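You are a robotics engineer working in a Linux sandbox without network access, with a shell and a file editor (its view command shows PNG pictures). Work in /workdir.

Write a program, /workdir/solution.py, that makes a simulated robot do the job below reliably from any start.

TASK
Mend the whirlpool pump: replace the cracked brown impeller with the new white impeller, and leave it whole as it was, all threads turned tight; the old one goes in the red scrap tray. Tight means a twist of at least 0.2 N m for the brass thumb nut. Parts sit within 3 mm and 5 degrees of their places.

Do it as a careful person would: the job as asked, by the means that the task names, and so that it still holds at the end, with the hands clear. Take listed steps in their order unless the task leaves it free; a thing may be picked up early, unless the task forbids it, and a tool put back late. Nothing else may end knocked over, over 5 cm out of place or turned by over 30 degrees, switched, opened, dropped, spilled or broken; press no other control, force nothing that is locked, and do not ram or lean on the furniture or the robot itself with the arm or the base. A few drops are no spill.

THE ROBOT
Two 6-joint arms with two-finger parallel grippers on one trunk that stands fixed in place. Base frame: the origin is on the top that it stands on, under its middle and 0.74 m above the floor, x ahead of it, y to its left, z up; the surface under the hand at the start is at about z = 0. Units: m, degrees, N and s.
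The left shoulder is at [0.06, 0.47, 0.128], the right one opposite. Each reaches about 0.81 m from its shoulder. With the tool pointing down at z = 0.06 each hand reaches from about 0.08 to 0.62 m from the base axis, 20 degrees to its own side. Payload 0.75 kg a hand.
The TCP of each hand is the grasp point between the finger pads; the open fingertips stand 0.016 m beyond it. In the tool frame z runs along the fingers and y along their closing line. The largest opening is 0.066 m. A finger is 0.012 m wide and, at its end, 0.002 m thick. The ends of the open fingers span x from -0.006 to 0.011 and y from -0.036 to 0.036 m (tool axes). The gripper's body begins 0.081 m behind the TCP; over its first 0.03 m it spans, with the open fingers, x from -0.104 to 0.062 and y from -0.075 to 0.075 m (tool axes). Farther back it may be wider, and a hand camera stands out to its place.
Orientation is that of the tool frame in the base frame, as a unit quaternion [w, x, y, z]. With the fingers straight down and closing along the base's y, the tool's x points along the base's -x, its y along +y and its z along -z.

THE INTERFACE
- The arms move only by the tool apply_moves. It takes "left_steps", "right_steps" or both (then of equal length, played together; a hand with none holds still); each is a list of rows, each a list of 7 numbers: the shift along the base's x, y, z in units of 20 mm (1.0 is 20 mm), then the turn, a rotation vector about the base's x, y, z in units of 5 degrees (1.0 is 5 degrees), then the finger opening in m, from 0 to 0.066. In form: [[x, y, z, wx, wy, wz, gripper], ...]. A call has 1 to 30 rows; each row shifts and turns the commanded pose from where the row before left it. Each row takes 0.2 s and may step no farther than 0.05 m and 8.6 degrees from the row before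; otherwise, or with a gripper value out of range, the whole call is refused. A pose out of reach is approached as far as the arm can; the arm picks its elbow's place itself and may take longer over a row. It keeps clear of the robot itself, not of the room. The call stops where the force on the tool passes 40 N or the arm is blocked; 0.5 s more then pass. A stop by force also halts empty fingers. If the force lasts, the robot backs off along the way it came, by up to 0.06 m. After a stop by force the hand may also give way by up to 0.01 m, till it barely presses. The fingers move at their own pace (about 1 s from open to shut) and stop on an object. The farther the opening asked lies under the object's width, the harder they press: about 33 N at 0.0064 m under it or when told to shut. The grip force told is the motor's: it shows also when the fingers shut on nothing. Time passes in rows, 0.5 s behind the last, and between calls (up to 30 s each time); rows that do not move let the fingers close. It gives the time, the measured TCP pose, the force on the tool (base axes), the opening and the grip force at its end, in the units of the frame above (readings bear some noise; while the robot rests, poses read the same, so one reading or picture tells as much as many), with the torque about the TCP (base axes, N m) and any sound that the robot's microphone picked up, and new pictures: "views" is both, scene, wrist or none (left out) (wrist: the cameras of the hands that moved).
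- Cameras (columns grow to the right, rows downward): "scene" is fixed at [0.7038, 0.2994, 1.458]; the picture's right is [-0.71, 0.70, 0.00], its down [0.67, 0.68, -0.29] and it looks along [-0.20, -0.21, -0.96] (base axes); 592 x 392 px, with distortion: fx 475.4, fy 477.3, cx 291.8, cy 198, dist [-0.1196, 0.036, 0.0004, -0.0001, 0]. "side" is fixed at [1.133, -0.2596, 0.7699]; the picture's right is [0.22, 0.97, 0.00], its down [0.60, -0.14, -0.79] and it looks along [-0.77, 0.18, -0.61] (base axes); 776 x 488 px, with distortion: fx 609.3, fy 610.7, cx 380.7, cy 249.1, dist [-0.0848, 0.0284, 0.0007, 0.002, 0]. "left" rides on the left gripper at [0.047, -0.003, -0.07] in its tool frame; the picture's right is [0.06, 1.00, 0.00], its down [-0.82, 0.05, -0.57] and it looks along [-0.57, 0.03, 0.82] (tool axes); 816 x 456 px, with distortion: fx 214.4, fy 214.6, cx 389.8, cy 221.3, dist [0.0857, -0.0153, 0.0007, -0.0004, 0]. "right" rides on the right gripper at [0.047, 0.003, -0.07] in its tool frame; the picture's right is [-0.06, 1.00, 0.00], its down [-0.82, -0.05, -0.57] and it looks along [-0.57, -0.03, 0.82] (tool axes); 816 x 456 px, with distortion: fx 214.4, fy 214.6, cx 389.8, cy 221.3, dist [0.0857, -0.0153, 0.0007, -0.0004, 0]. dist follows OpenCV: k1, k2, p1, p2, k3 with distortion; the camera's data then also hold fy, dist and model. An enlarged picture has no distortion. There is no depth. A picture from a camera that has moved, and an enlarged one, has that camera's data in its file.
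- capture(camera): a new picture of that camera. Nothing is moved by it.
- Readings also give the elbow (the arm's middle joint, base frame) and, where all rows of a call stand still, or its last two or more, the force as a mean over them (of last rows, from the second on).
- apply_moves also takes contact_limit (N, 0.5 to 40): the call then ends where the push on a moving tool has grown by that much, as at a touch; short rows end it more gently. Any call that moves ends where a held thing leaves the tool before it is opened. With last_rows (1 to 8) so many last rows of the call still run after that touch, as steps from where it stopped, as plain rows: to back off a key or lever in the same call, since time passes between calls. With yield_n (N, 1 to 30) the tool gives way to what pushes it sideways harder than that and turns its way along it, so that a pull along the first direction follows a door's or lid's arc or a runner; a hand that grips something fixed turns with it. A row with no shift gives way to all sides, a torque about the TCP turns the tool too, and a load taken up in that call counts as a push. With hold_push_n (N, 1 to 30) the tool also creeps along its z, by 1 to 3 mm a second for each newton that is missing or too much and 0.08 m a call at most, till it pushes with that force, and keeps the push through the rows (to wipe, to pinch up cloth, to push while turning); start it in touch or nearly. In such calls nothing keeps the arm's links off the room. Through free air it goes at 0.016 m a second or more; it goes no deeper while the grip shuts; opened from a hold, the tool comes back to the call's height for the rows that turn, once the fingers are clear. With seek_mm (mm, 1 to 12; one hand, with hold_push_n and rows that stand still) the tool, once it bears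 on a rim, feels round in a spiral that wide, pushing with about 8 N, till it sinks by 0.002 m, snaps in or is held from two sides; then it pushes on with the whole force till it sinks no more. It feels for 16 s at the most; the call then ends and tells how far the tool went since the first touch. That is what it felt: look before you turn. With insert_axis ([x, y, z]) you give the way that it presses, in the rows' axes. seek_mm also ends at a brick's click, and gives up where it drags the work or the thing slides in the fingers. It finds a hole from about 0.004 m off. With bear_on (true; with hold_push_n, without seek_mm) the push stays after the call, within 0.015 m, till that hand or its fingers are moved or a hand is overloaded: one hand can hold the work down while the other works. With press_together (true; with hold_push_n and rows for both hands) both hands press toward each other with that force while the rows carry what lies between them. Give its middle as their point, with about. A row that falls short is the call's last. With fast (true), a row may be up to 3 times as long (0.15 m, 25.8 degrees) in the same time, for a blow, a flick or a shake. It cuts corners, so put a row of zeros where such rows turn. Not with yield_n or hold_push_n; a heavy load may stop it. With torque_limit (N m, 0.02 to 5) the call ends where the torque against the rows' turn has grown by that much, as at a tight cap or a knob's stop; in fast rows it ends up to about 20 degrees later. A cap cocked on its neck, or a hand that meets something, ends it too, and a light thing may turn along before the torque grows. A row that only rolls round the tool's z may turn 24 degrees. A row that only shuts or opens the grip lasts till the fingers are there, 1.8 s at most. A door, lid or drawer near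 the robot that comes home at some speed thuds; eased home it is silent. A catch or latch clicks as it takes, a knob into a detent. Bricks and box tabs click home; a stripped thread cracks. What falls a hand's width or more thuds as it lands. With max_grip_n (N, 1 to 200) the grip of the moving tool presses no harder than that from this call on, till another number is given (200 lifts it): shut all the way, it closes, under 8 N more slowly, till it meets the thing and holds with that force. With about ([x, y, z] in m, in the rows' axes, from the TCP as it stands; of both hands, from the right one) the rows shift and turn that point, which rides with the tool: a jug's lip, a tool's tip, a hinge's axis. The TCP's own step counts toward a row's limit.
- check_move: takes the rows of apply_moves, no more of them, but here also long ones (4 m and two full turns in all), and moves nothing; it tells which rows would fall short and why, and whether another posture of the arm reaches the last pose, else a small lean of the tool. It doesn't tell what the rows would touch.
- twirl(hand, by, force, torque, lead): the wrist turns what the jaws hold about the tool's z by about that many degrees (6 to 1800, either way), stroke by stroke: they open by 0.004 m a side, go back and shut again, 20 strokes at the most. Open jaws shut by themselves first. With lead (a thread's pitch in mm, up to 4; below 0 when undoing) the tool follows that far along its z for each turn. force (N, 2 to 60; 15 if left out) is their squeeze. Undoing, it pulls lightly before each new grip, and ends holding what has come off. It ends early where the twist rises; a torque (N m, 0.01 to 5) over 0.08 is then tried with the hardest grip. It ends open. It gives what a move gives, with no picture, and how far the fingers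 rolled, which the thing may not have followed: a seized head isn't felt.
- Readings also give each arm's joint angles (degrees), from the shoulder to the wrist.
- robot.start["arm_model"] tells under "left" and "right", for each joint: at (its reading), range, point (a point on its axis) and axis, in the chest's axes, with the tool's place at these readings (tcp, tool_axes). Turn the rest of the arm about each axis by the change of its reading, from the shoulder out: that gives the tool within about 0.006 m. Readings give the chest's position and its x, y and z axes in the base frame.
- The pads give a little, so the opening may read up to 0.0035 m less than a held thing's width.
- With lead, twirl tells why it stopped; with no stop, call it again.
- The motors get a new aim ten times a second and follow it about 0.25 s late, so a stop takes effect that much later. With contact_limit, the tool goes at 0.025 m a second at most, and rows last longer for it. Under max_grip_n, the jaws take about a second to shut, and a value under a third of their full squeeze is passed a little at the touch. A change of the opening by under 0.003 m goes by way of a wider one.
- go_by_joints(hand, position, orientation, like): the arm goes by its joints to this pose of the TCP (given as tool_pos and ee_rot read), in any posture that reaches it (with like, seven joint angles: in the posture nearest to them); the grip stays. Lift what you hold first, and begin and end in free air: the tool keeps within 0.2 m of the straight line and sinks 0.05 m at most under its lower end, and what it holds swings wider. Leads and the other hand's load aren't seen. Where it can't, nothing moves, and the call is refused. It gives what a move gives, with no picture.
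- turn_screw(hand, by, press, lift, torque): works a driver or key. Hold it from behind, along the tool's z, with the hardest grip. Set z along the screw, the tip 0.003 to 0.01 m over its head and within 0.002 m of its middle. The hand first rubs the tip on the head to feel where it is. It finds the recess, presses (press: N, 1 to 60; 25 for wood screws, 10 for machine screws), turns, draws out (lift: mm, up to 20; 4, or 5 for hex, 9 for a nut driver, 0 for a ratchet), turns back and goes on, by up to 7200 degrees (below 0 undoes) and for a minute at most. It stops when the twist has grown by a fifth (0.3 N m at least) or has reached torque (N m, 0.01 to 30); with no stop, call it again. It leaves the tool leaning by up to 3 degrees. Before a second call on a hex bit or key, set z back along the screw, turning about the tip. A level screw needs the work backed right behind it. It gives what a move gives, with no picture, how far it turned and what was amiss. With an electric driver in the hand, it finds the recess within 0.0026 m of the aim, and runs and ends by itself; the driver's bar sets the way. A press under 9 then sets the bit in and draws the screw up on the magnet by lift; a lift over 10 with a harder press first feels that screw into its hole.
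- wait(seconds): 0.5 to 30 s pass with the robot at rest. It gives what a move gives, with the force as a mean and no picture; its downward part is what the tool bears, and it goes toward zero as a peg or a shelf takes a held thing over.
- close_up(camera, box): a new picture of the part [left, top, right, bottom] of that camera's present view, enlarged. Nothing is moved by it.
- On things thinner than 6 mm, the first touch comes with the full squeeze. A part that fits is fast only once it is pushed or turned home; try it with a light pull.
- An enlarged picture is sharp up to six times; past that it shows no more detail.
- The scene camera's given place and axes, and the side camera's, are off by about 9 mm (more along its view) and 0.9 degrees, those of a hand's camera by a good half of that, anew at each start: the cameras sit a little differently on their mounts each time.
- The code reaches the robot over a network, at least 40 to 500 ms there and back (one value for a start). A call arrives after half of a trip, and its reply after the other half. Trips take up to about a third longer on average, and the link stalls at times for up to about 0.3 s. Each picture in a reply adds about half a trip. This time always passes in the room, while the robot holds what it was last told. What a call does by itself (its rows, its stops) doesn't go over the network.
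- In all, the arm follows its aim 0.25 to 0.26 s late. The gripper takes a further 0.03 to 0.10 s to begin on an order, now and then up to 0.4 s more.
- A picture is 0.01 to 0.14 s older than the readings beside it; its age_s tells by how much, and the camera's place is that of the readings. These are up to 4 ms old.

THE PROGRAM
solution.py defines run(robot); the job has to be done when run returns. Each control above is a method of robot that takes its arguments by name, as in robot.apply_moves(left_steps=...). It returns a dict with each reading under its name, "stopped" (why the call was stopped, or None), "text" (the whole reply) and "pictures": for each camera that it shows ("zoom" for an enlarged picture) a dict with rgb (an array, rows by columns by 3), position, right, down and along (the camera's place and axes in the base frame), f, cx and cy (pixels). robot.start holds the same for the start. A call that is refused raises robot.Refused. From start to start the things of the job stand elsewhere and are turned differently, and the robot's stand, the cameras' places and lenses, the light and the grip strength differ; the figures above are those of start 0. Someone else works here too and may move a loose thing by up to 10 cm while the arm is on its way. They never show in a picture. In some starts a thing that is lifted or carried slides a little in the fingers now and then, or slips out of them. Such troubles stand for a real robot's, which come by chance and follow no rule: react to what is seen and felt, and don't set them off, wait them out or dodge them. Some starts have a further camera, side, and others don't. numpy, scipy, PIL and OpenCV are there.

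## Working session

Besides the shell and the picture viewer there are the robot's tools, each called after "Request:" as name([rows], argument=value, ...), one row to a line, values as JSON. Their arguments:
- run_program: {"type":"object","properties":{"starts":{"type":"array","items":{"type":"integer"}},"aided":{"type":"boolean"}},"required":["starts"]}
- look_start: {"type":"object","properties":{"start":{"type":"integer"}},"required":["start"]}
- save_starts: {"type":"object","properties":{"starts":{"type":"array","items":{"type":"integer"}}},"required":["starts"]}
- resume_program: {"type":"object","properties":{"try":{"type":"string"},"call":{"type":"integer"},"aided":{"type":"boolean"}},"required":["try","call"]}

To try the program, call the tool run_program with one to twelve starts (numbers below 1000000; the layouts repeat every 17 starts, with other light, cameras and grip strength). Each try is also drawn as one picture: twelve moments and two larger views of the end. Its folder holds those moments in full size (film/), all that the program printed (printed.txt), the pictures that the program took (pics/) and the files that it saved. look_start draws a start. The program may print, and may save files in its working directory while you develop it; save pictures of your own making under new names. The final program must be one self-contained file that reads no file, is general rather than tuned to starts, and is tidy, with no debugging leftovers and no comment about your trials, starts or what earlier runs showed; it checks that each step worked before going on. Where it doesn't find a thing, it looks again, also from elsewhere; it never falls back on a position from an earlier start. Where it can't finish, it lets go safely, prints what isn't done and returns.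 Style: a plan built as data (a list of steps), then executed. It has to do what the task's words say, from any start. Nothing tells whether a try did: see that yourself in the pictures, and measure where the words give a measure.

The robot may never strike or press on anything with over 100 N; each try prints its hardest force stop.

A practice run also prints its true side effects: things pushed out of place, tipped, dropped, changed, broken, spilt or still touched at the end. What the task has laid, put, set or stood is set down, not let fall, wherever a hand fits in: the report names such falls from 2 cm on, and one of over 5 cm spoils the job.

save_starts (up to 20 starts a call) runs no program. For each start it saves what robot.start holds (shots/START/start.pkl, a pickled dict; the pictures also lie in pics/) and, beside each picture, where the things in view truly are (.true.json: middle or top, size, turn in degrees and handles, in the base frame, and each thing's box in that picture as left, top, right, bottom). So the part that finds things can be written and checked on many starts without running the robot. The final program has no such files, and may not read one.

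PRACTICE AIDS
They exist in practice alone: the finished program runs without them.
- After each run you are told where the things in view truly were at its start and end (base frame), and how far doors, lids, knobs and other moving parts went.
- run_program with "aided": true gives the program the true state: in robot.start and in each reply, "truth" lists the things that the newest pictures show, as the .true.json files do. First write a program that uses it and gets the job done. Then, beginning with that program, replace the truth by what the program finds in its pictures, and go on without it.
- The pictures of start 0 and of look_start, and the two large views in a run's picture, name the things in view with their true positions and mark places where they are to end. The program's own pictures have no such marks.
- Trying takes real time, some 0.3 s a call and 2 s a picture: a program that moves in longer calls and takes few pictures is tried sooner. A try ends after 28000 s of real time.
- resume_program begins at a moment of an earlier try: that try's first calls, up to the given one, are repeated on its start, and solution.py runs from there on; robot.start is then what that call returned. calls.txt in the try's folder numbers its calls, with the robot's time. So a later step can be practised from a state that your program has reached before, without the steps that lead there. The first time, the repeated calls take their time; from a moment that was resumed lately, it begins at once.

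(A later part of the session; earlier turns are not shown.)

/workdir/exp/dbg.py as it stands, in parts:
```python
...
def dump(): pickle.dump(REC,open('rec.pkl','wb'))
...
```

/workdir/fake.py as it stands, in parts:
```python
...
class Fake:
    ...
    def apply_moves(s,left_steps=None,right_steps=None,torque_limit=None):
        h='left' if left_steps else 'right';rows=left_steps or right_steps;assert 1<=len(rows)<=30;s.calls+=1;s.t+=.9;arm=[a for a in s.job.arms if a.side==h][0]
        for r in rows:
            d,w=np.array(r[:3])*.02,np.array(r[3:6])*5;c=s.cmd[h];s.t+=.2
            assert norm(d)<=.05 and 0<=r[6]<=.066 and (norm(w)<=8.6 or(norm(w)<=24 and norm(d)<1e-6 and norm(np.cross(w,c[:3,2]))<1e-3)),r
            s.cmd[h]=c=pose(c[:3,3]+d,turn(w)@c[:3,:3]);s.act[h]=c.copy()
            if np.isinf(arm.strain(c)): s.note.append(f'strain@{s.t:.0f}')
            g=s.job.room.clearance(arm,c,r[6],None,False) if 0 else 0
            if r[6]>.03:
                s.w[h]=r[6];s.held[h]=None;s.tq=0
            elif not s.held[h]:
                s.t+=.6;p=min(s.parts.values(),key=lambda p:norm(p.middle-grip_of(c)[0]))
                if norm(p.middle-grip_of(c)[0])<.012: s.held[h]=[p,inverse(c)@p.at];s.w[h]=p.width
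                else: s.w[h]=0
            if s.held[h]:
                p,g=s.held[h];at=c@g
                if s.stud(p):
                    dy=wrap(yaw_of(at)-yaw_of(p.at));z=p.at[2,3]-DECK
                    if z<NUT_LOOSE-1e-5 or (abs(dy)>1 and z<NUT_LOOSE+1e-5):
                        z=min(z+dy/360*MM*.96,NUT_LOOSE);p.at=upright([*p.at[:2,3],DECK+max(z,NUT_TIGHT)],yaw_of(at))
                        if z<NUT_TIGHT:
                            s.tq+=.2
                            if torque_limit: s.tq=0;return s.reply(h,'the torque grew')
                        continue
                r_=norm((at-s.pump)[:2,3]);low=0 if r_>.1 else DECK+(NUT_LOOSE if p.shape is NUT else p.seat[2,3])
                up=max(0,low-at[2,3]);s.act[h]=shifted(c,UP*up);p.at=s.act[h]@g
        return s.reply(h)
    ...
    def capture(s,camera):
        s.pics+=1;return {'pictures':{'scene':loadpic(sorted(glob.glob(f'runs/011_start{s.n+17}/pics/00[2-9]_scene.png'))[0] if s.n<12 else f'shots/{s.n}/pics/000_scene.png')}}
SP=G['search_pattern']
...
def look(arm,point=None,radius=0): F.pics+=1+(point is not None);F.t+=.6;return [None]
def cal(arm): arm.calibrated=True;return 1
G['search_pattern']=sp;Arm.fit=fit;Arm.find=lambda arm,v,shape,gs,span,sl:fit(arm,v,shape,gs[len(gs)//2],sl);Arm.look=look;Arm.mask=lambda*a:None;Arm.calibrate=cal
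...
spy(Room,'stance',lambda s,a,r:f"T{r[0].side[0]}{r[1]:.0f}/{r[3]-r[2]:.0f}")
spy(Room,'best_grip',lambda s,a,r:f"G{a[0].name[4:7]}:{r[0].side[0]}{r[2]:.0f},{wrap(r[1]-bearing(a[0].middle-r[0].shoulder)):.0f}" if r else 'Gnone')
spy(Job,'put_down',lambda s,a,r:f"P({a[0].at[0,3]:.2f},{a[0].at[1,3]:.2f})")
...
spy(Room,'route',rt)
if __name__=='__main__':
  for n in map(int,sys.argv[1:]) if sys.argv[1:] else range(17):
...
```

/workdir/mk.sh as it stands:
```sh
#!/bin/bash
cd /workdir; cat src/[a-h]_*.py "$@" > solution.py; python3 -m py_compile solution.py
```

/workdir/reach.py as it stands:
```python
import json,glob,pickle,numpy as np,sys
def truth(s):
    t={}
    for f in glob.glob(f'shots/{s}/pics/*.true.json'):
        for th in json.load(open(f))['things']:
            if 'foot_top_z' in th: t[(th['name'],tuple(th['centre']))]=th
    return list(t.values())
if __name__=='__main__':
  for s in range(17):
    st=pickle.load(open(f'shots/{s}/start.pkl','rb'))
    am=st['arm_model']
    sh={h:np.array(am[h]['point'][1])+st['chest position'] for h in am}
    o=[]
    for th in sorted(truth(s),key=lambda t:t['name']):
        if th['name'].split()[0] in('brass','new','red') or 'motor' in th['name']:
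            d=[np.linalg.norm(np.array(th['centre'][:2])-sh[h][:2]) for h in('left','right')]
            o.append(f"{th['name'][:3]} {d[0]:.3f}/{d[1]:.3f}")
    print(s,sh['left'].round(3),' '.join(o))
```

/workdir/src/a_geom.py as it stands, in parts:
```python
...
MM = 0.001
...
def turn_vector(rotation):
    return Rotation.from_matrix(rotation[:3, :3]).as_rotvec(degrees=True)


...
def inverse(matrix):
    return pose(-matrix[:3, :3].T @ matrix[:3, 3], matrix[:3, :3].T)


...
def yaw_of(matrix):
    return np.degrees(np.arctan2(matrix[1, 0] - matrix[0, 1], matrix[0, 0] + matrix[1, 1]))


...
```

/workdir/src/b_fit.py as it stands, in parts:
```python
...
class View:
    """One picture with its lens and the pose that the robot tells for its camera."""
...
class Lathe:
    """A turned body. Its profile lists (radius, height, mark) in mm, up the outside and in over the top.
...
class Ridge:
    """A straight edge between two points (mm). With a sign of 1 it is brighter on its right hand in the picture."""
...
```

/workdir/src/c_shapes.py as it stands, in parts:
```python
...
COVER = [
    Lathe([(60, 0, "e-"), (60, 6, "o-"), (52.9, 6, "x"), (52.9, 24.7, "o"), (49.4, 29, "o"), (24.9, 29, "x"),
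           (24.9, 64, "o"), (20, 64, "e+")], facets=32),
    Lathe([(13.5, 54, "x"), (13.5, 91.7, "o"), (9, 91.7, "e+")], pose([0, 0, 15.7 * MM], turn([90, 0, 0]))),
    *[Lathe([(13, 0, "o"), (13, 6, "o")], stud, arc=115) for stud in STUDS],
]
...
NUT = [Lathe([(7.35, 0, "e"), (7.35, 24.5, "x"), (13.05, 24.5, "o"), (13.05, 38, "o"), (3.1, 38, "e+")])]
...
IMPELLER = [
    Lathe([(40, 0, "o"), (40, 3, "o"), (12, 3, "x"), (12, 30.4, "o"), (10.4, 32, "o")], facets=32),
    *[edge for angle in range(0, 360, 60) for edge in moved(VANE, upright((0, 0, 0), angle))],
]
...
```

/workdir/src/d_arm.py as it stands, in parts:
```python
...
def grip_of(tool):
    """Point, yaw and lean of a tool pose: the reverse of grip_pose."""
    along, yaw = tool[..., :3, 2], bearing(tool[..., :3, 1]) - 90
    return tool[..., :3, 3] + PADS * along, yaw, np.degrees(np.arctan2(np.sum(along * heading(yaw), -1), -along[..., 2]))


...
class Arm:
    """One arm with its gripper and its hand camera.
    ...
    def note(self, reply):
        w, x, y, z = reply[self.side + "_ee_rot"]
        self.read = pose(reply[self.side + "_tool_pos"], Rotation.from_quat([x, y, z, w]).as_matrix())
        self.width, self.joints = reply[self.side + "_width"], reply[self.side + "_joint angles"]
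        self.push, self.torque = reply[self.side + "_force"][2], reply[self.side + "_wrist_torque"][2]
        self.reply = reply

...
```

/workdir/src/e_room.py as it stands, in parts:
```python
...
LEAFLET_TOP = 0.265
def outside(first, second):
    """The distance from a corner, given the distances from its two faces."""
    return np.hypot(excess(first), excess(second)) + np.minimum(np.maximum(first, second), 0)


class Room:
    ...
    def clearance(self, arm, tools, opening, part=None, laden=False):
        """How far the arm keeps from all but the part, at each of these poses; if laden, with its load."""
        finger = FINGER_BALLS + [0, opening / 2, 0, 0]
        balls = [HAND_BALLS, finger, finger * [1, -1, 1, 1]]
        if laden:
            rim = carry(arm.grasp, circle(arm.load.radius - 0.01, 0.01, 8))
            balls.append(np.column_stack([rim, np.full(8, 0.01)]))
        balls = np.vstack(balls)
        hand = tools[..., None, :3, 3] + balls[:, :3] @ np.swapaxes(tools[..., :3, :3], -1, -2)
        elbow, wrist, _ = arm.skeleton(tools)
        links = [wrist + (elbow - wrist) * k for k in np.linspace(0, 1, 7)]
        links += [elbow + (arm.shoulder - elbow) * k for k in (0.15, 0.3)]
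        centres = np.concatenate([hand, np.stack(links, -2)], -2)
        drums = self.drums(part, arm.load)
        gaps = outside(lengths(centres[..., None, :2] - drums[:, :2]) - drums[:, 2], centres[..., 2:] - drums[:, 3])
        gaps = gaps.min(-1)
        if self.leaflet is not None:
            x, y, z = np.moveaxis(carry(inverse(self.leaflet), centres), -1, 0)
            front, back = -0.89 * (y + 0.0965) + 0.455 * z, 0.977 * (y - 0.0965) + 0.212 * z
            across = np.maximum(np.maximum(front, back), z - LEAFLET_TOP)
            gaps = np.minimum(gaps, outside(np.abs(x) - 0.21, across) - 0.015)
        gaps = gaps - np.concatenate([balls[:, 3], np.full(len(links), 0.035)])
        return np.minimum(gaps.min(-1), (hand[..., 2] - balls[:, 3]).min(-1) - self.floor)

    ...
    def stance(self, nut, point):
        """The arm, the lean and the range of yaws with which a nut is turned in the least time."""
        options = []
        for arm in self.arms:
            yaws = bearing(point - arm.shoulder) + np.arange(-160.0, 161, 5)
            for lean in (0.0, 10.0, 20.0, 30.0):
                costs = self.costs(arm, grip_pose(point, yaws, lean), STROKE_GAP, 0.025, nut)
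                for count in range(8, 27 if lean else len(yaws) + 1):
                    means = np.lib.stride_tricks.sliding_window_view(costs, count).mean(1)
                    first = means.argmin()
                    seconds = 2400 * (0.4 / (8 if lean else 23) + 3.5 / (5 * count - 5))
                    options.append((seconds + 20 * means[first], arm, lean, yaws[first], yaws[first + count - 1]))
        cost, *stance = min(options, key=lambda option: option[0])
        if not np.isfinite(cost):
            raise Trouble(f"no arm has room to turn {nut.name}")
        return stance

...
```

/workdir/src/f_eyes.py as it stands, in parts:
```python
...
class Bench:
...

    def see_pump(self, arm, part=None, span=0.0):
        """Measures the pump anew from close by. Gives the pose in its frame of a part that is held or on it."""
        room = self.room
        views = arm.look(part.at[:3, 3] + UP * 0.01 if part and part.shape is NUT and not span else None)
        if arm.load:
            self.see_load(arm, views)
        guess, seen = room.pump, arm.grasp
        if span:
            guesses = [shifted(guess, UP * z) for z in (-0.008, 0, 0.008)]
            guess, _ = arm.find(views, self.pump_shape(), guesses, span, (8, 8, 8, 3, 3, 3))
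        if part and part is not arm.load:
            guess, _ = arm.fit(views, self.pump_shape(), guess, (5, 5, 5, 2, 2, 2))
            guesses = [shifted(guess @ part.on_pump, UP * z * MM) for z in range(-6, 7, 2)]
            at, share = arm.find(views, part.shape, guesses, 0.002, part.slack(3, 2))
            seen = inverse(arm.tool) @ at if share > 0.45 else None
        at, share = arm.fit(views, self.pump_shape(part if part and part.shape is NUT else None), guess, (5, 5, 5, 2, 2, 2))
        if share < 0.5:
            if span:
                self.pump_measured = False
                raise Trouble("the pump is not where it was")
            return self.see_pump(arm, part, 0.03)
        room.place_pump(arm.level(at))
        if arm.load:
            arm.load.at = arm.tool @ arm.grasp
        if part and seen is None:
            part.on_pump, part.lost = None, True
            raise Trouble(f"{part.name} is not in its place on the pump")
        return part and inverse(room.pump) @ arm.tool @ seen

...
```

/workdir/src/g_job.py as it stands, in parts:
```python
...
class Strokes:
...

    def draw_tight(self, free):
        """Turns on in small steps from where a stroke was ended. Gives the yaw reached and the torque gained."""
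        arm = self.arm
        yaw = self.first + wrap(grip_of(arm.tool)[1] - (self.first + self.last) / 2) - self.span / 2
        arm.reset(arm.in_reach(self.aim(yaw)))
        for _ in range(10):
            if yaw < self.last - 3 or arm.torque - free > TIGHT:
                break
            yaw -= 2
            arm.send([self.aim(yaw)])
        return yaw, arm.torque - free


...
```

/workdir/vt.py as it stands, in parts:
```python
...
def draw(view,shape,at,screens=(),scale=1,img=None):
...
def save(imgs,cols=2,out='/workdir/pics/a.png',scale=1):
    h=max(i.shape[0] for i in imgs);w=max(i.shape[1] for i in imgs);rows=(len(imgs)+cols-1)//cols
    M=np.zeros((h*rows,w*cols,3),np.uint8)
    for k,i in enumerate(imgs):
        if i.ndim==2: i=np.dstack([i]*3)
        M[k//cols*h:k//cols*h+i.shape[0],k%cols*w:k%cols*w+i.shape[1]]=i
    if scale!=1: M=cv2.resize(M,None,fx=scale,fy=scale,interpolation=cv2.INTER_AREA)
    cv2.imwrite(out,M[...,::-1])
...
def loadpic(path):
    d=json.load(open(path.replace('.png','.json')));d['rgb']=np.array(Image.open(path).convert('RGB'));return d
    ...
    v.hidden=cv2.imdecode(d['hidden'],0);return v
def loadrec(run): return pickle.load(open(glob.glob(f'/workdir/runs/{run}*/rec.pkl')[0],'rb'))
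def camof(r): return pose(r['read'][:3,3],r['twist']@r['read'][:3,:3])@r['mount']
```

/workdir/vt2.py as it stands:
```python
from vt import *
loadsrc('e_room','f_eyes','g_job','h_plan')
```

```bash
cd /workdir && python3 - <<'EOF'
p='/workdir/src/e_room.py'; s=open(p).read()
s=s.replace('''            across = np.maximum(np.maximum(front, back), z - LEAFLET_TOP)
            gaps = np.minimum(gaps, outside(np.abs(x) - 0.21, across) - 0.015)
        gaps = gaps - np.concatenate([balls[:, 3], np.full(len(links), 0.035)])''','''            across = np.where(z > LEAFLET_TOP, np.hypot(y - 0.039, z - LEAFLET_TOP), np.maximum(front, back))
            gaps = np.minimum(gaps, outside(np.abs(x) - 0.21, across) - 0.01)
        gaps = gaps - np.concatenate([balls[:, 3], np.full(len(links), 0.028)])''')
s=s.replace("for k in np.linspace(0, 1, 7)]","for k in np.linspace(0, 1, 11)]").replace("for k in (0.15, 0.3)]","for k in (0.1, 0.2, 0.3, 0.4)]")
s=s.replace("seconds + 20 * means[first]","seconds + 7 * means[first]")
open(p,'w').write(s)
p='/workdir/fake.py'; s=open(p).read()
s=s.replace("s.note.append(f'strain@{s.t:.0f}')","s.note.append(f'strain@{s.t:.0f}{h[0]}{np.round([*grip_of(c)[0],*grip_of(c)[1:]],2).tolist()}') if not s.note or not s.note[-1].startswith('strain') else 0")
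open(p,'w').write(s)
EOF
export OMP_NUM_THREADS=1; (python3 fake.py 0 1 2 3 4 5 6 7 8 > /tmp/f1 2>&1 &  python3 fake.py 9 10 11 12 13 14 15 16 > /tmp/f2 2>&1; wait); cat /tmp/f1 /tmp/f2 | cut -c1-900
```

```text
0 1210s calls 379 pics 190 cpu 44 Tr0/320 Gfir:r0,0 P(0.15,-0.15) Tl0/320 Gsec:l0,0 P(0.27,0.27) Tr20/125 Gthi:r10,0 P(0.03,-0.15) Gcov:l0,0 P(-0.15,0.15) Gbro:l0,0 P(0.10,0.16) Gwhi:r40,0 Gcov:l0,0 Gfir:r0,0 Tr0/320 Gsec:l0,0 Tl0/320 Gthi:r10,0 Tr20/125 []
1 1209s calls 380 pics 190 cpu 43 Tl0/320 Gfir:l0,0 P(0.27,0.30) Tl0/320 Gsec:l0,0 P(0.15,-0.06) Tl20/125 Gthi:l20,0 P(-0.12,0.15) Gcov:r30,0 P(-0.06,-0.21) Gbro:l0,0 P(0.07,0.19) Gwhi:r30,0 Gcov:r30,0 Gfir:l0,0 Tl0/320 Gsec:l0,0 Tl0/320 Gthi:l10,0 Tl20/125 []
2 1192s calls 376 pics 190 cpu 41 Tr0/320 Gfir:r0,0 P(0.12,-0.21) Tl0/320 Gsec:l0,0 P(0.27,0.21) Tr10/125 Gthi:r10,0 P(0.03,-0.15) Gcov:r10,0 P(-0.09,-0.21) Gbro:l10,0 P(0.06,0.20) Gwhi:l10,15 Gcov:r10,0 Gfir:r0,0 Tr0/320 Gsec:l0,0 Tl0/320 Gthi:r10,0 Tr10/125 []
3 1178s calls 374 pics 190 cpu 41 Tr0/320 Gfir:r0,0 P(0.12,-0.27) Tr0/320 Gsec:r0,0 P(0.03,-0.21) Tr10/125 Gthi:r10,0 P(-0.06,-0.15) Gcov:r0,0 P(-0.12,-0.27) Gbro:l10,0 P(0.07,0.16) Gwhi:r10,0 Gcov:r0,0 Gfir:r0,0 Tr0/320 Gsec:r0,0 Tr0/320 Gthi:r10,0 Tr10/125 []
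4 991s calls 336 pics 190 cpu 40 Tl0/320 Gfir:l0,0 P(-0.00,0.24) Tr0/240 Gsec:r0,0 P(0.33,-0.09) Tl0/320 Gthi:l0,0 P(-0.03,0.15) Gcov:r20,0 P(0.51,-0.09) Gbro:r20,0 P(0.21,-0.28) Gwhi:l0,15 Gcov:r20,15 Gfir:l0,0 Tl0/320 Gsec:r0,0 Tr0/240 gap3 Gthi:l0,-15 Tl0/320 []
5 1246s calls 408 pics 196 cpu 36 Tl0/320 Gfir:l10,0 P(0.27,0.27) Tl0/320 Gsec:l0,0 P(0.18,-0.03) Tl30/100 Gthi:l30,0 P(0.15,-0.15) Gcov:l10,0 P(-0.18,0.21) Gbro:l0,0 P(0.05,0.23) Gnone Gwhi:r20,-15 P(0.00,-0.18) Gwhi:r30,15 Gcov:l10,-15 Gfir:l10,0 Tl0/320 Gsec:l0,0 Tl0/320 Gthi:l30,0 Tl30/100 []
6 959s calls 331 pics 190 cpu 40 Tr0/320 Gfir:r0,0 P(-0.09,-0.21) Tr0/240 Gsec:r0,0 P(-0.09,-0.33) Tr0/320 Gthi:r0,0 P(-0.18,-0.27) Gcov:r20,0 gap0 P(-0.18,0.09) Gbro:r0,0 gap-2 gap1 P(0.06,0.10) gap1 Gwhi:r0,-15 Gcov:r20,0 Gfir:r0,0 Tr0/320 Gsec:r0,0 Tr0/240 gap3 Gthi:r0,0 Tr0/320 []
7 1189s calls 374 pics 190 cpu 44 Tl0/320 Gfir:l0,0 P(0.24,0.27) Tl0/320 Gsec:l0,0 P(-0.09,0.12) Tr10/125 Gthi:r10,0 P(0.39,-0.18) Gcov:r20,0 P(0.09,-0.21) Gbro:l0,0 P(0.09,0.14) Gwhi:r30,0 Gcov:r20,0 Gfir:l0,0 Tl0/320 Gsec:l0,0 Tl0/320 Gthi:r10,0 Tr10/125 []
8 1163s calls 370 pics 190 cpu 37 Tr0/320 Gfir:r0,0 P(0.09,-0.18) Tr0/320 Gsec:r0,0 P(0.15,-0.27) Tr20/125 Gthi:r10,0 P(-0.03,-0.15) Gcov:r0,0 P(-0.09,-0.27) Gbro:r20,0 P(0.10,0.15) Gwhi:r0,0 Gcov:r0,0 Gfir:r0,0 Tr0/320 Gsec:r0,0 Tr0/320 Gthi:r10,0 Tr20/125 []
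9 966s calls 326 pics 186 cpu 43 Tr0/320 Gfir:r0,0 P(0.06,-0.24) Tr0/320 Gsec:r0,0 P(0.00,-0.15) Tr0/320 Gthi:r0,0 P(-0.06,-0.24) Gcov:l20,0 P(0.42,0.12) Gbro:l20,0 P(0.11,0.17) Gwhi:r0,15 Gcov:l20,0 Gfir:r0,0 Tr0/320 Gsec:r0,30 Tr0/320 Gthi:r0,0 Tr0/320 []
10 1179s calls 374 pics 190 cpu 40 Tl0/320 Gfir:l0,0 P(0.24,0.27) Tl0/320 Gsec:l0,0 P(0.33,0.27) Tl30/125 Gthi:l20,0 P(0.18,-0.12) Gcov:l0,0 P(-0.21,0.18) Gbro:l0,0 P(0.04,0.21) Gwhi:r30,-30 Gcov:l0,0 Gfir:l0,0 Tl0/320 Gsec:l0,0 Tl0/320 Gthi:l20,0 Tl30/125 []
11 1007s calls 336 pics 186 cpu 46 Tr0/320 Gfir:r0,0 P(0.09,-0.15) Tl0/320 Gsec:l0,0 P(0.33,0.24) Tr0/320 Gthi:r0,0 P(-0.03,-0.15) Gcov:l0,0 P(-0.18,0.21) Gbro:l0,0 gap1 P(0.07,0.24) Gwhi:r10,-15 Gcov:l0,0 Gfir:r0,0 Tr0/320 Gsec:l0,0 Tl0/320 Gthi:r0,15 Tr0/320 []
12 423s calls 129 pics 77 cpu 23 Tl0/320 Gfir:l0,0 P(0.15,0.24) Tr0/320 Gsec:r0,0 P(0.06,-0.21) Tl0/320 Gthi:l0,-15 P(0.15,0.18) Gnone Gnone Gnone Gnone Gnone Gnone Gnone Gnone Gnone Gnone Gnone Gnone ['  no arm can take the cover', '  no arm can take the cover', '  no arm can take the cover', '  no arm can take the cover', '  no arm can take the cover', '  no arm can take the cover', 'Not done: lift the cover off and lay it aside; pull the brown impeller off and put it in the red tray; push the white impeller onto the shaft; put the cover back; screw the first nut on tight; screw the second nut on tight; screw the third nut on tight; take the hands away']
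13 434s calls 131 pics 77 cpu 24 Tr0/320 Gfir:r0,0 P(0.03,-0.21) Tl0/320 Gsec:l0,-15 P(-0.00,0.15) Tr0/320 Gthi:r0,0 P(-0.06,-0.15) Gnone Gnone Gnone Gnone Gnone Gnone Gnone Gnone Gnone Gnone Gnone Gnone ['  no arm can take the cover', '  no arm can take the cover', '  no arm can take the cover', '  no arm can take the cover', '  no arm can take the cover', '  no arm can take the cover', 'Not done: lift the cover off and lay it aside; pull the brown impeller off and put it in the red tray; push the white impeller onto the shaft; put the cover back; screw the first nut on tight; screw the second nut on tight; screw the third nut on tight; take the hands away']
14 414s calls 128 pics 77 cpu 27 Tr0/320 Gfir:r0,0 P(-0.06,-0.21) Tr0/320 Gsec:r0,0 P(-0.06,-0.12) Tr0/320 Gthi:r0,0 P(0.03,-0.24) Gnone Gnone Gnone Gnone Gnone Gnone Gnone Gnone Gnone Gnone Gnone Gnone ['  no arm can take the cover', '  no arm can take the cover', '  no arm can take the cover', '  no arm can take the cover', '  no arm can take the cover', '  no arm can take the cover', 'Not done: lift the cover off and lay it aside; pull the brown impeller off and put it in the red tray; push the white impeller onto the shaft; put the cover back; screw the first nut on tight; screw the second nut on tight; screw the third nut on tight; take the hands away']
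15 974s calls 330 pics 186 cpu 32 Tl0/320 Gfir:l0,0 P(0.12,0.21) Tr0/320 Gsec:r0,0 P(0.09,-0.21) Tl0/320 Gthi:l0,0 P(0.21,0.21) Gcov:r40,0 P(0.63,-0.06) Gbro:r0,0 P(0.25,-0.25) Gwhi:l0,15 Gcov:r40,0 Gfir:l0,0 Tl0/320 Gsec:r0,0 Tr0/320 Gthi:l0,0 Tl0/320 []
16 965s calls 326 pics 186 cpu 42 Tr0/320 Gfir:r0,0 P(-0.06,-0.15) Tr0/320 Gsec:r0,0 P(-0.09,-0.24) Tr0/320 Gthi:r10,0 P(0.06,-0.12) Gcov:l20,0 P(0.33,0.21) Gbro:l20,0 P(0.05,0.21) Gwhi:l30,0 Gcov:l20,0 Gfir:r0,0 Tr0/320 Gsec:r0,0 Tr0/320 Gthi:r10,-15 Tr0/320 []
```

```bash
cd /workdir && cat > exp/dev.py <<'EOF'


# ---- development logging (not part of the final program)
import pickle,time
np.set_printoptions(precision=4,suppress=True,linewidth=200)
REC=[];LOG=[];NOW={'t':0,'n':0,'depth':0}
def mm(v): return ' '.join(f'{x*1000:.1f}' for x in v)
def ps(at): return f"[{mm(at[:3,3])}] y{yaw_of(at):.1f} ax({np.degrees(np.arcsin(at[0,2])):.1f},{np.degrees(np.arcsin(at[1,2])):.1f})"+(' DOWN' if at[2,2]<0 else '')
def say(*a): LOG.append(f"{NOW['n']:4d} {NOW['t']:6.1f} "+' '*NOW['depth']+' '.join(map(str,a)))
class Proxy:
    def __init__(s,robot): s.r=robot;s.start=robot.start;s.Refused=robot.Refused
    def __getattr__(s,k):
        f=getattr(s.r,k)
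        def g(**kw):
            NOW['n']+=1;r=f(**kw);NOW['t']=r.get('time_s',NOW['t'])
            for p in (r.get('pictures') or {}).values(): p['call']=NOW['n']
            if k=='capture' and r.get('truth'):
                say('TRUTH',' | '.join(f"{t['name'].split()[-1][:4]} {mm(t['centre']).replace('.0','')} y{t['yaw']:.0f} t{t['tilt']:.0f}" for t in r['truth'] if 'yaw' in t and 'tilt' in t and not any(w in t['name'] for w in('leaflet','green'))))
            return r
        return g
_vi=View.__init__
def vi(s,p): _vi(s,p);s.call=p.get('call')
View.__init__=vi
_note=Arm.note
def note(a,r):
    _note(a,r);a.fresh=True
Arm.note=note
_send=Arm.send
def send(a,moves,torque_limit=None):
    try: return _send(a,moves,torque_limit)
    finally:
        r=a.reply;_,y,l=grip_of(a.tool);h=[x for x in r['text'].split('\n') if 'heard' in x]
        say(f">{a.side[0]} {len(moves)} p[{mm(a.read[:3,3])}] y{y:.0f} l{l:.0f} lag[{mm((a.read-a.aim)[:3,3])}] {turn_vector(a.read@inverse(a.aim)).round(1)} w{a.width*1000:.1f} F{r[a.side+'_force']} Tz{a.torque}",(r['stopped'] or '')[:90],*h)
Arm.send=send
def plain(shape): return [('L',b.profile,b.place,b.facets,b.arc) if isinstance(b,Lathe) else ('R',b.ends,b.count,b.sign) for b in shape]
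def tag(shape): return 'nut' if shape is NUT else 'imp' if shape is IMPELLER else 'cov' if shape is COVER else f'pump{len(shape)}'
_fit=Arm.fit
def fit(a,views,shape,guess,slack):
    at,share=_fit(a,views,shape,guess,slack)
    REC.append(dict(n=NOW['n'],tag=tag(shape),views=[(v.call,cv2.imencode('.png',v.hidden)[1]) for v in views],shape=plain(shape),camera=a.camera,guess=guess,slack=slack,at=at,share=share,tool=a.tool,width=a.width))
    say(f"#{len(REC)-1} {tag(shape)} {share:.2f} {ps(at)}");return at,share
Arm.fit=fit
_sp=search_pattern
def search_pattern(view,camera,pattern,*a):
    r=_sp(view,camera,pattern,*a);say('pattern',pattern[0][1],len(pattern),f'{r[0]:.2f}',ps(r[1]));return r
def show(x):
    if isinstance(x,Part): return x.name[4:]
    if isinstance(x,Arm): return x.side
    if isinstance(x,np.ndarray): return ps(x) if x.shape==(4,4) else ''
    if isinstance(x,(float,np.floating)): return f'{x:.4g}'
    if isinstance(x,(list,tuple)): return '('+' '.join(show(y) for y in x[:5])+')'
    return str(x) if isinstance(x,(int,str,bool)) else ''
def spy(cls,name,enter=True,result=False):
    f=getattr(cls,name)
    def g(s,*a,**k):
        if enter: say(name.upper(),*[show(x) for x in a if not isinstance(x,(list,tuple))]);NOW['depth']+=1
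        try: r=f(s,*a,**k)
        except Trouble as e:
            if not hasattr(e,'said'): e.said=1;say('!!TROUBLE',e);print(f"   (call {NOW['n']}, t {NOW['t']})")
            raise
        finally: NOW['depth']-=enter
        if result and r is not None: say('=',name,show(r))
        return r
    setattr(cls,name,g)
for n in 'survey overlook lay_aside scrap fit_impeller fit_cover screw_on withdraw pick put_down slip_on align check_seat set_round unscrew tighten recover give_up locate let_go'.split():
    if hasattr(Job,n): spy(Job,n)
for n in ('see_pump',): spy(Job,n,False,True)
for n in ('stance','best_grip'): spy(Room,n,False,True)
spy(Strokes,'draw_tight',True,True);spy(Arm,'calibrate',False,True)
_lv=Arm.level
def lv(a,at):
    r=_lv(a,at);say('twist',turn_vector(a.twist).round(1));return r
Arm.level=lv
_run=run
def run(robot):
    t=time.time()
    try: _run(Proxy(robot))
    finally:
        open('log.txt','w').write('\n'.join(LOG)+'\n');pickle.dump(REC,open('rec.pkl','wb'));print('sim',NOW['t'],'real',round(time.time()-t),'cpu',round(time.process_time()))
EOF
cat > ov.py <<'EOF'
# overlays of recorded fits: python3 ov.py RUN idx idx ...  (idx or idx.z for the zoom)
from vt2 import *
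from vt import *
def unplain(p): return [Lathe(*b[1:]) if b[0]=='L' else Ridge(*(b[1]/MM),b[2],b[3]) for b in p]
def rundir(run): return glob.glob(f'/workdir/runs/{run}*')[0]
def views_of(run,r):
    vs=[]
    for call,h in r['views']:
        v=View(loadpic(glob.glob(f'{rundir(run)}/pics/{call:03d}_*.png')[0]));v.hidden=cv2.imdecode(h,0);vs.append(v)
    return vs
if __name__=='__main__':
    run=sys.argv[1];R=pickle.load(open(rundir(run)+'/rec.pkl','rb'));ims=[]
    for a in sys.argv[2:]:
        r=R[int(a.split('.')[0])];v=views_of(run,r)[-1 if '.' in a else 0]
        im=draw(v,unplain(r['shape']),inverse(r['camera'])@r['at']);im=cv2.resize(im,(816,456));cv2.putText(im,f"{a} {r['tag']} {r['share']:.2f}",(5,22),0,.7,(255,255,0),2);ims.append(im)
    save(ims,2 if len(ims)>1 else 1)
EOF
cat > exp/short.py <<'EOF'

PLAN=PLAN[:4]
EOF
./mk.sh exp/dev.py exp/short.py && echo ok
```

```text
ok
```

Request:
run_program(starts=[12,13,14,15], aided=true)

```text
start 12: the program ran to its end; ended at 173 s after 78 calls; force stops 0; side effects: none; picture: runs/017_start12/film.png
truly, at the start (base frame, m): pump motor middle [0.176, -0.008, 0.081], turned -76.0 degrees; pump cover middle [0.175, -0.008, 0.167], turned -76.0 degrees; new white impeller middle [0.241, 0.181, 0.016], turned 150.0 degrees; brass thumb nut middle [0.251, 0.011, 0.16], turned -76.0 degrees; brass thumb nut middle [0.132, 0.057, 0.16], turned -76.0 degrees; brass thumb nut middle [0.168, -0.085, 0.16], turned -76.0 degrees; cracked brown impeller middle [0.176, -0.008, 0.155], turned -76.0 degrees; scrap top [0.217, -0.238, 0.004], turned -82.0 degrees; red scrap tray middle [0.217, -0.238, 0.015], turned -82.0 degrees; pump leaflet middle [0.426, 0.373, 0.133], turned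 -88.0 degrees; green spares tray middle [0.222, 0.369, 0.007], turned -98.0 degrees
truly, at the end (base frame, m): pump motor middle [0.176, -0.007, 0.081], turned -76.0 degrees; pump cover middle [0.175, -0.008, 0.167], turned -76.0 degrees; new white impeller middle [0.241, 0.181, 0.016], turned 150.0 degrees; brass thumb nut middle [0.096, 0.224, 0.019], turned -32.0 degrees; brass thumb nut middle [0.132, 0.057, 0.16], turned -75.0 degrees; brass thumb nut middle [0.168, -0.085, 0.16], turned -75.0 degrees; cracked brown impeller middle [0.176, -0.007, 0.155], turned -76.0 degrees; scrap top [0.217, -0.238, 0.004], turned -82.0 degrees; green spares tray middle [0.222, 0.369, 0.007], turned -98.0 degrees; pump leaflet middle [0.426, 0.373, 0.133], turned -88.0 degrees; red scrap tray middle [0.217, -0.238, 0.015], turned -82.0 degrees
find the things on the table
look the pump over
map the table
unscrew the first nut and lay it aside
The pump is mended.
sim 172.7 real 236 cpu 36

start 13: the program ran to its end; ended at 326 s after 139 calls; force stops 1, the hardest at 45 N; side effects: none; picture: runs/017_start13/film.png
truly, at the start (base frame, m): pump motor middle [0.191, -0.05, 0.081], turned 123.0 degrees; pump cover middle [0.192, -0.05, 0.167], turned 123.0 degrees; new white impeller middle [0.472, -0.052, 0.016], turned -157.0 degrees; brass thumb nut middle [0.126, -0.093, 0.16], turned 123.0 degrees; brass thumb nut middle [0.254, -0.096, 0.16], turned 123.0 degrees; brass thumb nut middle [0.173, 0.026, 0.16], turned 123.0 degrees; cracked brown impeller middle [0.191, -0.05, 0.155], turned 123.0 degrees; scrap top [0.089, 0.254, 0.004], turned 137.0 degrees; pump leaflet middle [0.386, -0.376, 0.133], turned 138.0 degrees; red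 scrap tray middle [0.089, 0.254, 0.015], turned 137.0 degrees; green spares tray middle [0.525, -0.188, 0.007], turned 149.0 degrees
truly, at the end (base frame, m): pump motor middle [0.191, -0.05, 0.081], turned 124.0 degrees; pump cover middle [0.191, -0.05, 0.167], turned 124.0 degrees; new white impeller middle [0.472, -0.052, 0.016], turned -157.0 degrees; brass thumb nut middle [0.028, -0.214, 0.019], turned 177.0 degrees; brass thumb nut middle [0.254, -0.096, 0.16], turned 124.0 degrees; brass thumb nut middle [0.172, 0.026, 0.16], turned 124.0 degrees; cracked brown impeller middle [0.191, -0.05, 0.155], turned 124.0 degrees; scrap top [0.089, 0.254, 0.004], turned 137.0 degrees; pump leaflet middle [0.369, -0.338, 0.133], turned 137.0 degrees; red t-shirt middle [-0.284, -0.028, 0.034]; yellow t-shirt middle [0.277, -0.573, 0.034]; red scrap tray middle [0.089, 0.254, 0.015], turned 137.0 degrees
find the things on the table
look the pump over
map the table
unscrew the first nut and lay it aside
   (call 11, t 38.5)
  the right arm was stopped in row 10 (right hand): the force on the tool passed its limit at 45 N (the readings are from after the stop); the commanded pose is now the measured one
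   (call 34, t 85.1)
  the pump is not where it was
   (call 59, t 151.9)
  the pump is not where it was
   (call 84, t 220.6)
  the pump is not where it was
The pump is mended.
sim 325.9 real 496 cpu 96

start 14: the program ran to its end; ended at 324 s after 125 calls; force stops 0; side effects: none; picture: runs/017_start14/film.png
truly, at the start (base frame, m): pump motor middle [0.174, -0.099, 0.081], turned 126.0 degrees; pump cover middle [0.174, -0.099, 0.167], turned 126.0 degrees; new white impeller middle [0.561, -0.07, 0.016], turned 133.0 degrees; brass thumb nut middle [0.111, -0.145, 0.16], turned 126.0 degrees; brass thumb nut middle [0.238, -0.143, 0.16], turned 126.0 degrees; brass thumb nut middle [0.152, -0.024, 0.16], turned 126.0 degrees; cracked brown impeller middle [0.174, -0.099, 0.155], turned 126.0 degrees; scrap top [0.383, 0.039, 0.004], turned 138.0 degrees; pump leaflet middle [0.395, -0.424, 0.133], turned 140.0 degrees; red scrap tray middle [0.383, 0.039, 0.015], turned 138.0 degrees; green spares tray middle [0.511, -0.254, 0.007], turned 134.0 degrees
truly, at the end (base frame, m): pump motor middle [0.174, -0.099, 0.081], turned 126.0 degrees; pump cover middle [0.174, -0.099, 0.167], turned 126.0 degrees; new white impeller middle [0.561, -0.07, 0.016], turned 133.0 degrees; brass thumb nut middle [0.111, -0.145, 0.162], turned 50.0 degrees; brass thumb nut middle [0.238, -0.143, 0.16], turned 126.0 degrees; brass thumb nut middle [0.152, -0.024, 0.16], turned 126.0 degrees; cracked brown impeller middle [0.174, -0.099, 0.155], turned 126.0 degrees; scrap top [0.383, 0.039, 0.004], turned 138.0 degrees; pump leaflet middle [0.395, -0.424, 0.133], turned 140.0 degrees; yellow t-shirt middle [0.277, -0.644, 0.034]; green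 spares tray middle [0.511, -0.254, 0.007], turned 134.0 degrees
find the things on the table
look the pump over
map the table
unscrew the first nut and lay it aside
   (call 25, t 65.0)
  the pump is not where it was
   (call 51, t 134.9)
  the pump is not where it was
   (call 67, t 175.0)
  the pump is not where it was
   (call 84, t 217.1)
  the pump is not where it was
   (call 101, t 258.3)
  the pump is not where it was
   (call 118, t 298.6)
  the pump is not where it was
Not done: unscrew the first nut and lay it aside
sim 324.1 real 477 cpu 115

start 15: the program ran to its end; ended at 192 s after 87 calls; force stops 0; side effects: none; picture: runs/017_start15/film.png
truly, at the start (base frame, m): pump motor middle [0.217, -0.006, 0.081], turned -51.0 degrees; pump cover middle [0.217, -0.006, 0.167], turned -51.0 degrees; new white impeller middle [0.261, 0.325, 0.02], turned -167.0 degrees; brass thumb nut middle [0.278, 0.043, 0.16], turned -51.0 degrees; brass thumb nut middle [0.15, 0.034, 0.16], turned -51.0 degrees; brass thumb nut middle [0.242, -0.08, 0.16], turned -51.0 degrees; cracked brown impeller middle [0.217, -0.006, 0.155], turned -51.0 degrees; scrap top [0.25, -0.247, 0.004], turned -93.0 degrees; red scrap tray middle [0.25, -0.247, 0.015], turned -93.0 degrees; green spares tray middle [0.236, 0.345, 0.007], turned -97.0 degrees; pump leaflet middle [0.449, 0.38, 0.133], turned -93.0 degrees
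truly, at the end (base frame, m): pump motor middle [0.217, -0.006, 0.081], turned -51.0 degrees; pump cover middle [0.217, -0.006, 0.167], turned -51.0 degrees; new white impeller middle [0.261, 0.325, 0.02], turned -167.0 degrees; brass thumb nut middle [0.086, 0.181, 0.019], turned -26.0 degrees; brass thumb nut middle [0.15, 0.034, 0.16], turned -51.0 degrees; brass thumb nut middle [0.242, -0.08, 0.16], turned -51.0 degrees; cracked brown impeller middle [0.217, -0.006, 0.155], turned -51.0 degrees; scrap top [0.25, -0.247, 0.004], turned -93.0 degrees; green spares tray middle [0.236, 0.345, 0.007], turned -97.0 degrees; red scrap tray middle [0.25, -0.247, 0.015], turned -93.0 degrees; pump leaflet middle [0.449, 0.38, 0.133], turned -93.0 degrees
find the things on the table
look the pump over
map the table
unscrew the first nut and lay it aside
The pump is mended.
sim 191.3 real 269 cpu 42
```

```bash
cd /workdir && grep -v TRUTH runs/017_start13/log.txt | head -62 | cut -c1-170; ls runs/017_start13/pics | head; grep -v TRUTH runs/017_start14/log.txt | sed -n 18,50p | cut -c1-170
```

```text
   0    0.0 WITHDRAW
   1    5.7  >l 16 p[296.4 472.8 336.6] y-0 l14 lag[-1.8 2.7 4.8] [-0.9  0.5 -0. ] w65.9 F[5.1, -0.8, 9.0] Tz0.03 
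   2    6.9  >l 2 p[296.3 472.8 336.4] y-0 l14 lag[-1.9 2.7 4.6] [-0.9  0.5 -0. ] w65.9 F[5.6, 0.1, 8.3] Tz0.05 
   3   12.6  >r 16 p[300.4 -471.6 336.3] y-0 l15 lag[2.4 -1.7 4.5] [ 0.8  0.4 -0. ] w65.9 F[7.2, 0.7, 8.8] Tz-0.07 
   4   12.6 pattern dark 4 0.77 [182.5 -35.6 135.0] y0.0 ax(0.0,0.0)
   4   12.6 pattern paper 2 0.88 [370.0 -367.5 0.0] y138.8 ax(0.0,0.0)
   4   12.6 pattern red 3 1.00 [85.4 268.3 0.0] y137.1 ax(0.0,0.0)
   4   12.6 pattern pale 2 1.00 [463.4 -36.9 0.0] y0.0 ax(0.0,0.0)
   5   20.1 >l 21 p[152.6 84.8 323.0] y-76 l10 lag[-1.4 2.6 1.1] [0.1 1.1 0.1] w65.9 F[-2.4, 12.2, -10.0] Tz-0.06 
   6   20.1 pattern dark 4 0.75 [196.3 -35.6 135.0] y0.0 ax(0.0,0.0)
   6   20.1 #0 pump2 0.73 [196.8 -47.7 127.1] y0.2 ax(-0.2,-2.4)
   8   20.1 #1 pump10 0.82 [197.6 -48.2 126.4] y123.2 ax(-0.5,-1.2)
   8   20.1 #2 pump12 0.79 [197.5 -47.8 126.6] y123.2 ax(-0.5,-1.4)
   8   20.1 twist [-0.8 -1.2  0. ]
   8   20.1 WITHDRAW
   9   32.8  >l 16 p[299.8 472.3 337.0] y-0 l15 lag[1.6 2.2 5.2] [-0.9  0.  -0.2] w65.9 F[6.2, -0.1, 6.6] Tz-0.03 
  10   32.8 pattern dark 4 0.77 [182.5 -35.6 135.0] y0.0 ax(0.0,0.0)
  10   32.8 pattern paper 2 0.71 [632.5 -480.0 0.0] y7.5 ax(0.0,0.0)
  10   32.8 pattern red 3 1.00 [98.2 250.5 0.0] y136.8 ax(0.0,0.0)
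  10   32.8 pattern pale 2 1.00 [476.9 -52.8 0.0] y0.0 ax(0.0,0.0)
  10   32.8 UNSCREW first nut
  10   32.8  SET_ROUND first nut 1
  10   32.8   = stance (right 0 -80.68 239.3)
  11   38.5   >r 22 p[245.0 -306.6 279.6] y43 l12 lag[0.0 0.0 0.0] [0. 0. 0.] w47.2 F[-2.6, -2.1, -4.2] Tz-0.01 stopped in row 10 (right hand): the force on the tool pass
  11   38.5   !!TROUBLE the right arm was stopped in row 10 (right hand): the force on the tool passed its limit at 45 N (the readings are from after the stop); the comma
  11   38.5 RECOVER
  12   39.5  >r 1 p[245.1 -306.7 279.7] y43 l12 lag[0.1 -0.1 0.1] [-0.1 -0.1 -0.1] w62.3 F[-1.6, -1.4, -1.7] Tz0.06 
  13   41.1  >r 5 p[244.2 -305.9 323.0] y43 l12 lag[-0.8 0.7 -1.6] [-0.1  0.1 -0.2] w62.3 F[-4.4, -3.1, -8.9] Tz0.03 
  13   41.1 UNSCREW first nut
  13   41.1  SET_ROUND first nut 1
  13   41.1   = stance (right 0 -80.68 239.3)
  14   45.6   >r 16 p[10.2 -218.5 121.0] y-259 l1 lag[2.1 0.7 4.0] [ 0.7  0.2 -0.2] w45.2 F[0.2, 0.6, 5.5] Tz0.07 
  16   45.6   = calibrate 0.9172
  18   56.1   >r 34 p[130.8 -91.8 221.8] y-81 l1 lag[0.3 3.4 -0.7] [-1.3 -0.3 -0.1] w45.2 F[0.7, 6.3, 5.9] Tz0.0 
  19   56.1   #3 pump12 0.80 [200.7 -49.7 135.2] y122.8 ax(-3.0,1.0)
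  19   56.1   #4 pump12 0.80 [200.7 -49.7 135.2] y122.8 ax(-3.0,1.0)
  19   56.1   #5 nut 0.87 [134.8 -92.0 138.1] y-147.2 ax(-2.8,1.1)
  19   56.1   #6 pump11 0.67 [200.7 -49.7 135.2] y122.9 ax(-3.0,1.0)
  19   56.1   twist [ 3.1 -0.5  0. ]
  19   56.1   = see_pump [0.1 78.2 5.6] y90.0 ax(-0.0,-0.2)
  20   60.4   >r 5 p[129.6 -91.7 200.5] y-81 l-0 lag[-0.7 2.2 2.4] [-0.9  0.1 -0.2] w45.2 F[0.7, 1.7, 5.8] Tz-0.01 
  22   60.4   #7 pump12 0.69 [196.1 -47.8 133.0] y123.0 ax(-0.1,0.2)
  22   60.4   #8 nut 0.71 [130.8 -90.2 139.3] y-147.0 ax(-0.4,0.2)
  22   60.4   #9 pump11 0.52 [195.9 -47.6 133.0] y123.2 ax(0.2,-0.1)
  22   60.4   twist [ 3.  -0.4  0. ]
  22   60.4   = see_pump [0.1 77.8 6.1] y89.7 ax(0.6,0.4)
  23   63.4   >r 5 p[130.1 -91.2 177.9] y-81 l0 lag[-1.5 1.4 2.2] [-1.   0.2 -0.3] w38.5 F[-0.2, 1.5, 4.7] Tz-0.06 
  24   65.3   >r 5 p[131.1 -90.5 177.7] y-81 l-0 lag[-1.3 1.3 1.7] [-0.7 -0.1 -0.4] w38.5 F[-1.7, 0.5, 2.7] Tz-0.01 
  26   65.3   #10 pump12 0.65 [195.8 -47.7 133.6] y122.9 ax(-0.4,0.1)
  26   65.3   #11 nut 0.71 [130.3 -90.2 139.0] y-147.1 ax(-0.5,0.1)
  26   65.3   #12 pump11 0.46 [195.6 -47.5 133.8] y123.2 ax(-0.3,-0.0)
  27   65.3   #13 pump12 0.82 [195.4 -46.7 134.2] y123.1 ax(-0.3,-0.5)
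  27   65.3   #14 pump12 0.82 [195.4 -46.7 134.3] y123.1 ax(-0.3,-0.5)
  27   65.3   #15 nut 0.87 [130.4 -89.9 138.9] y-146.9 ax(-0.7,-0.4)
  27   65.3   #16 pump11 0.56 [195.4 -46.8 134.2] y123.1 ax(-0.3,-0.4)
  27   65.3   twist [3.1 0.1 0. ]
  27   65.3   = see_pump [-0.6 78.0 5.3] y90.0 ax(0.3,0.3)
  27   65.3   = see_pump [-0.6 78.0 5.3] y90.0 ax(0.3,0.3)
  28   73.6  >r 15 p[129.6 -91.3 176.8] y-121 l1 lag[-2.8 0.5 0.8] [-0.7  0.6 -0.5] w25.9 F[-2.0, -8.3, 0.2] Tz0.01 
  29   77.5  >r 15 p[131.8 -94.1 171.6] y-80 l1 lag[-0.6 -2.3 -4.4] [-2.1  0.1  0.3] w37.9 F[-1.5, -9.3, -5.2] Tz0.02 
  30   81.3  >r 15 p[128.5 -93.3 172.0] y-121 l2 lag[-3.9 -1.5 -4.0] [-2.   0.7 -0.4] w26.0 F[-2.6, -11.9, -1.4] Tz-0.03 
  31   85.1  >r 15 p[133.5 -93.6 171.3] y-80 l1 lag[1.1 -1.8 -4.7] [-1.9 -0.2  0. ] w38.0 F[-0.6, -5.1, -3.6] Tz0.04 
000_left.json
000_left.png
000_right.json
000_right.png
000_scene.json
000_scene.png
000_side.json
000_side.png
006_scene.json
006_scene.png
  10   29.6 pattern paper 2 1.00 [388.8 -431.2 0.0] y138.8 ax(0.0,0.0)
  10   29.6 pattern red 3 1.00 [380.0 33.1 0.0] y137.5 ax(0.0,0.0)
  10   29.6 pattern pale 2 1.00 [556.0 -73.5 0.0] y0.0 ax(0.0,0.0)
  10   29.6 UNSCREW first nut
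  10   29.6  SET_ROUND first nut 1
  10   29.6   = stance (right 0 -78.53 241.5)
  12   40.8   >r 32 p[-67.5 -274.1 122.1] y-237 l0 lag[0.7 -0.6 5.1] [0.1 0.6 0. ] w45.1 F[-0.4, 0.6, 4.5] Tz0.0 
  14   40.8   = calibrate 0.8274
  16   52.5   >r 34 p[107.4 -153.9 224.5] y-78 l2 lag[-0.1 -2.2 -0.7] [-1.4 -0.5  0.1] w45.1 F[-1.8, -9.8, -4.6] Tz0.0 
  17   52.5   #3 pump12 0.76 [169.3 -95.6 134.4] y127.5 ax(0.9,-1.2)
  17   52.5   #4 pump12 0.76 [169.3 -95.6 134.5] y127.5 ax(0.9,-1.2)
  17   52.5   #5 nut 0.83 [108.0 -143.5 138.2] y-142.5 ax(0.7,-1.6)
  17   52.5   #6 pump11 0.67 [169.1 -95.6 134.6] y127.5 ax(0.9,-1.2)
  17   52.5   twist [-0.9 -0.5  0. ]
  17   52.5   = see_pump [-0.7 77.6 3.6] y90.0 ax(-0.1,0.4)
  18   57.7   >r 5 p[106.4 -144.0 202.8] y-79 l-1 lag[-2.4 -1.2 2.7] [-0.8 -0.3  0.1] w45.1 F[-0.5, -1.2, 2.7] Tz-0.02 
  20   57.7   #7 pump12 0.64 [171.3 -97.5 135.1] y127.4 ax(-0.2,-0.4)
  20   57.7   #8 nut 0.66 [109.0 -144.8 141.3] y-142.6 ax(-0.1,-0.3)
  20   57.7   #9 pump11 0.46 [171.3 -97.4 135.0] y127.5 ax(-0.0,-0.6)
  21   57.7   #10 pump12 0.81 [170.9 -97.1 135.5] y127.2 ax(0.1,-0.7)
  21   57.7   #11 pump12 0.81 [170.9 -97.1 135.5] y127.2 ax(0.1,-0.7)
  21   57.7   #12 nut 0.80 [108.8 -144.6 141.4] y-142.8 ax(0.1,-0.7)
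  21   57.7   #13 pump11 0.63 [171.1 -97.1 135.4] y126.9 ax(-0.0,-0.7)
  21   57.7   twist [-1.   0.2  0. ]
  21   57.7   = see_pump [-0.4 78.3 6.6] y90.2 ax(-0.0,-0.1)
  21   57.7   = see_pump [-0.4 78.3 6.6] y90.2 ax(-0.0,-0.1)
  22   65.0   >r 5 p[108.4 -145.1 180.2] y-79 l0 lag[-2.8 -1.4 3.0] [-1.1 -0.2 -0.1] w38.1 F[-0.2, 1.4, 4.1] Tz-0.02 
  24   65.0   #14 pump12 0.62 [171.6 -98.0 134.2] y127.3 ax(-0.1,0.1)
  24   65.0   #15 nut 0.70 [109.7 -145.6 140.1] y-142.7 ax(-0.2,0.5)
  24   65.0   #16 pump11 0.36 [171.7 -98.0 134.1] y127.3 ax(0.0,0.1)
  25   65.0   #17 pump12 0.76 [171.3 -97.5 134.7] y127.2 ax(0.1,-0.3)
  25   65.0   #18 pump12 0.76 [171.3 -97.5 134.7] y127.2 ax(0.1,-0.3)
  25   65.0   #19 nut 0.84 [109.6 -145.3 140.0] y-142.8 ax(-0.3,0.1)
```

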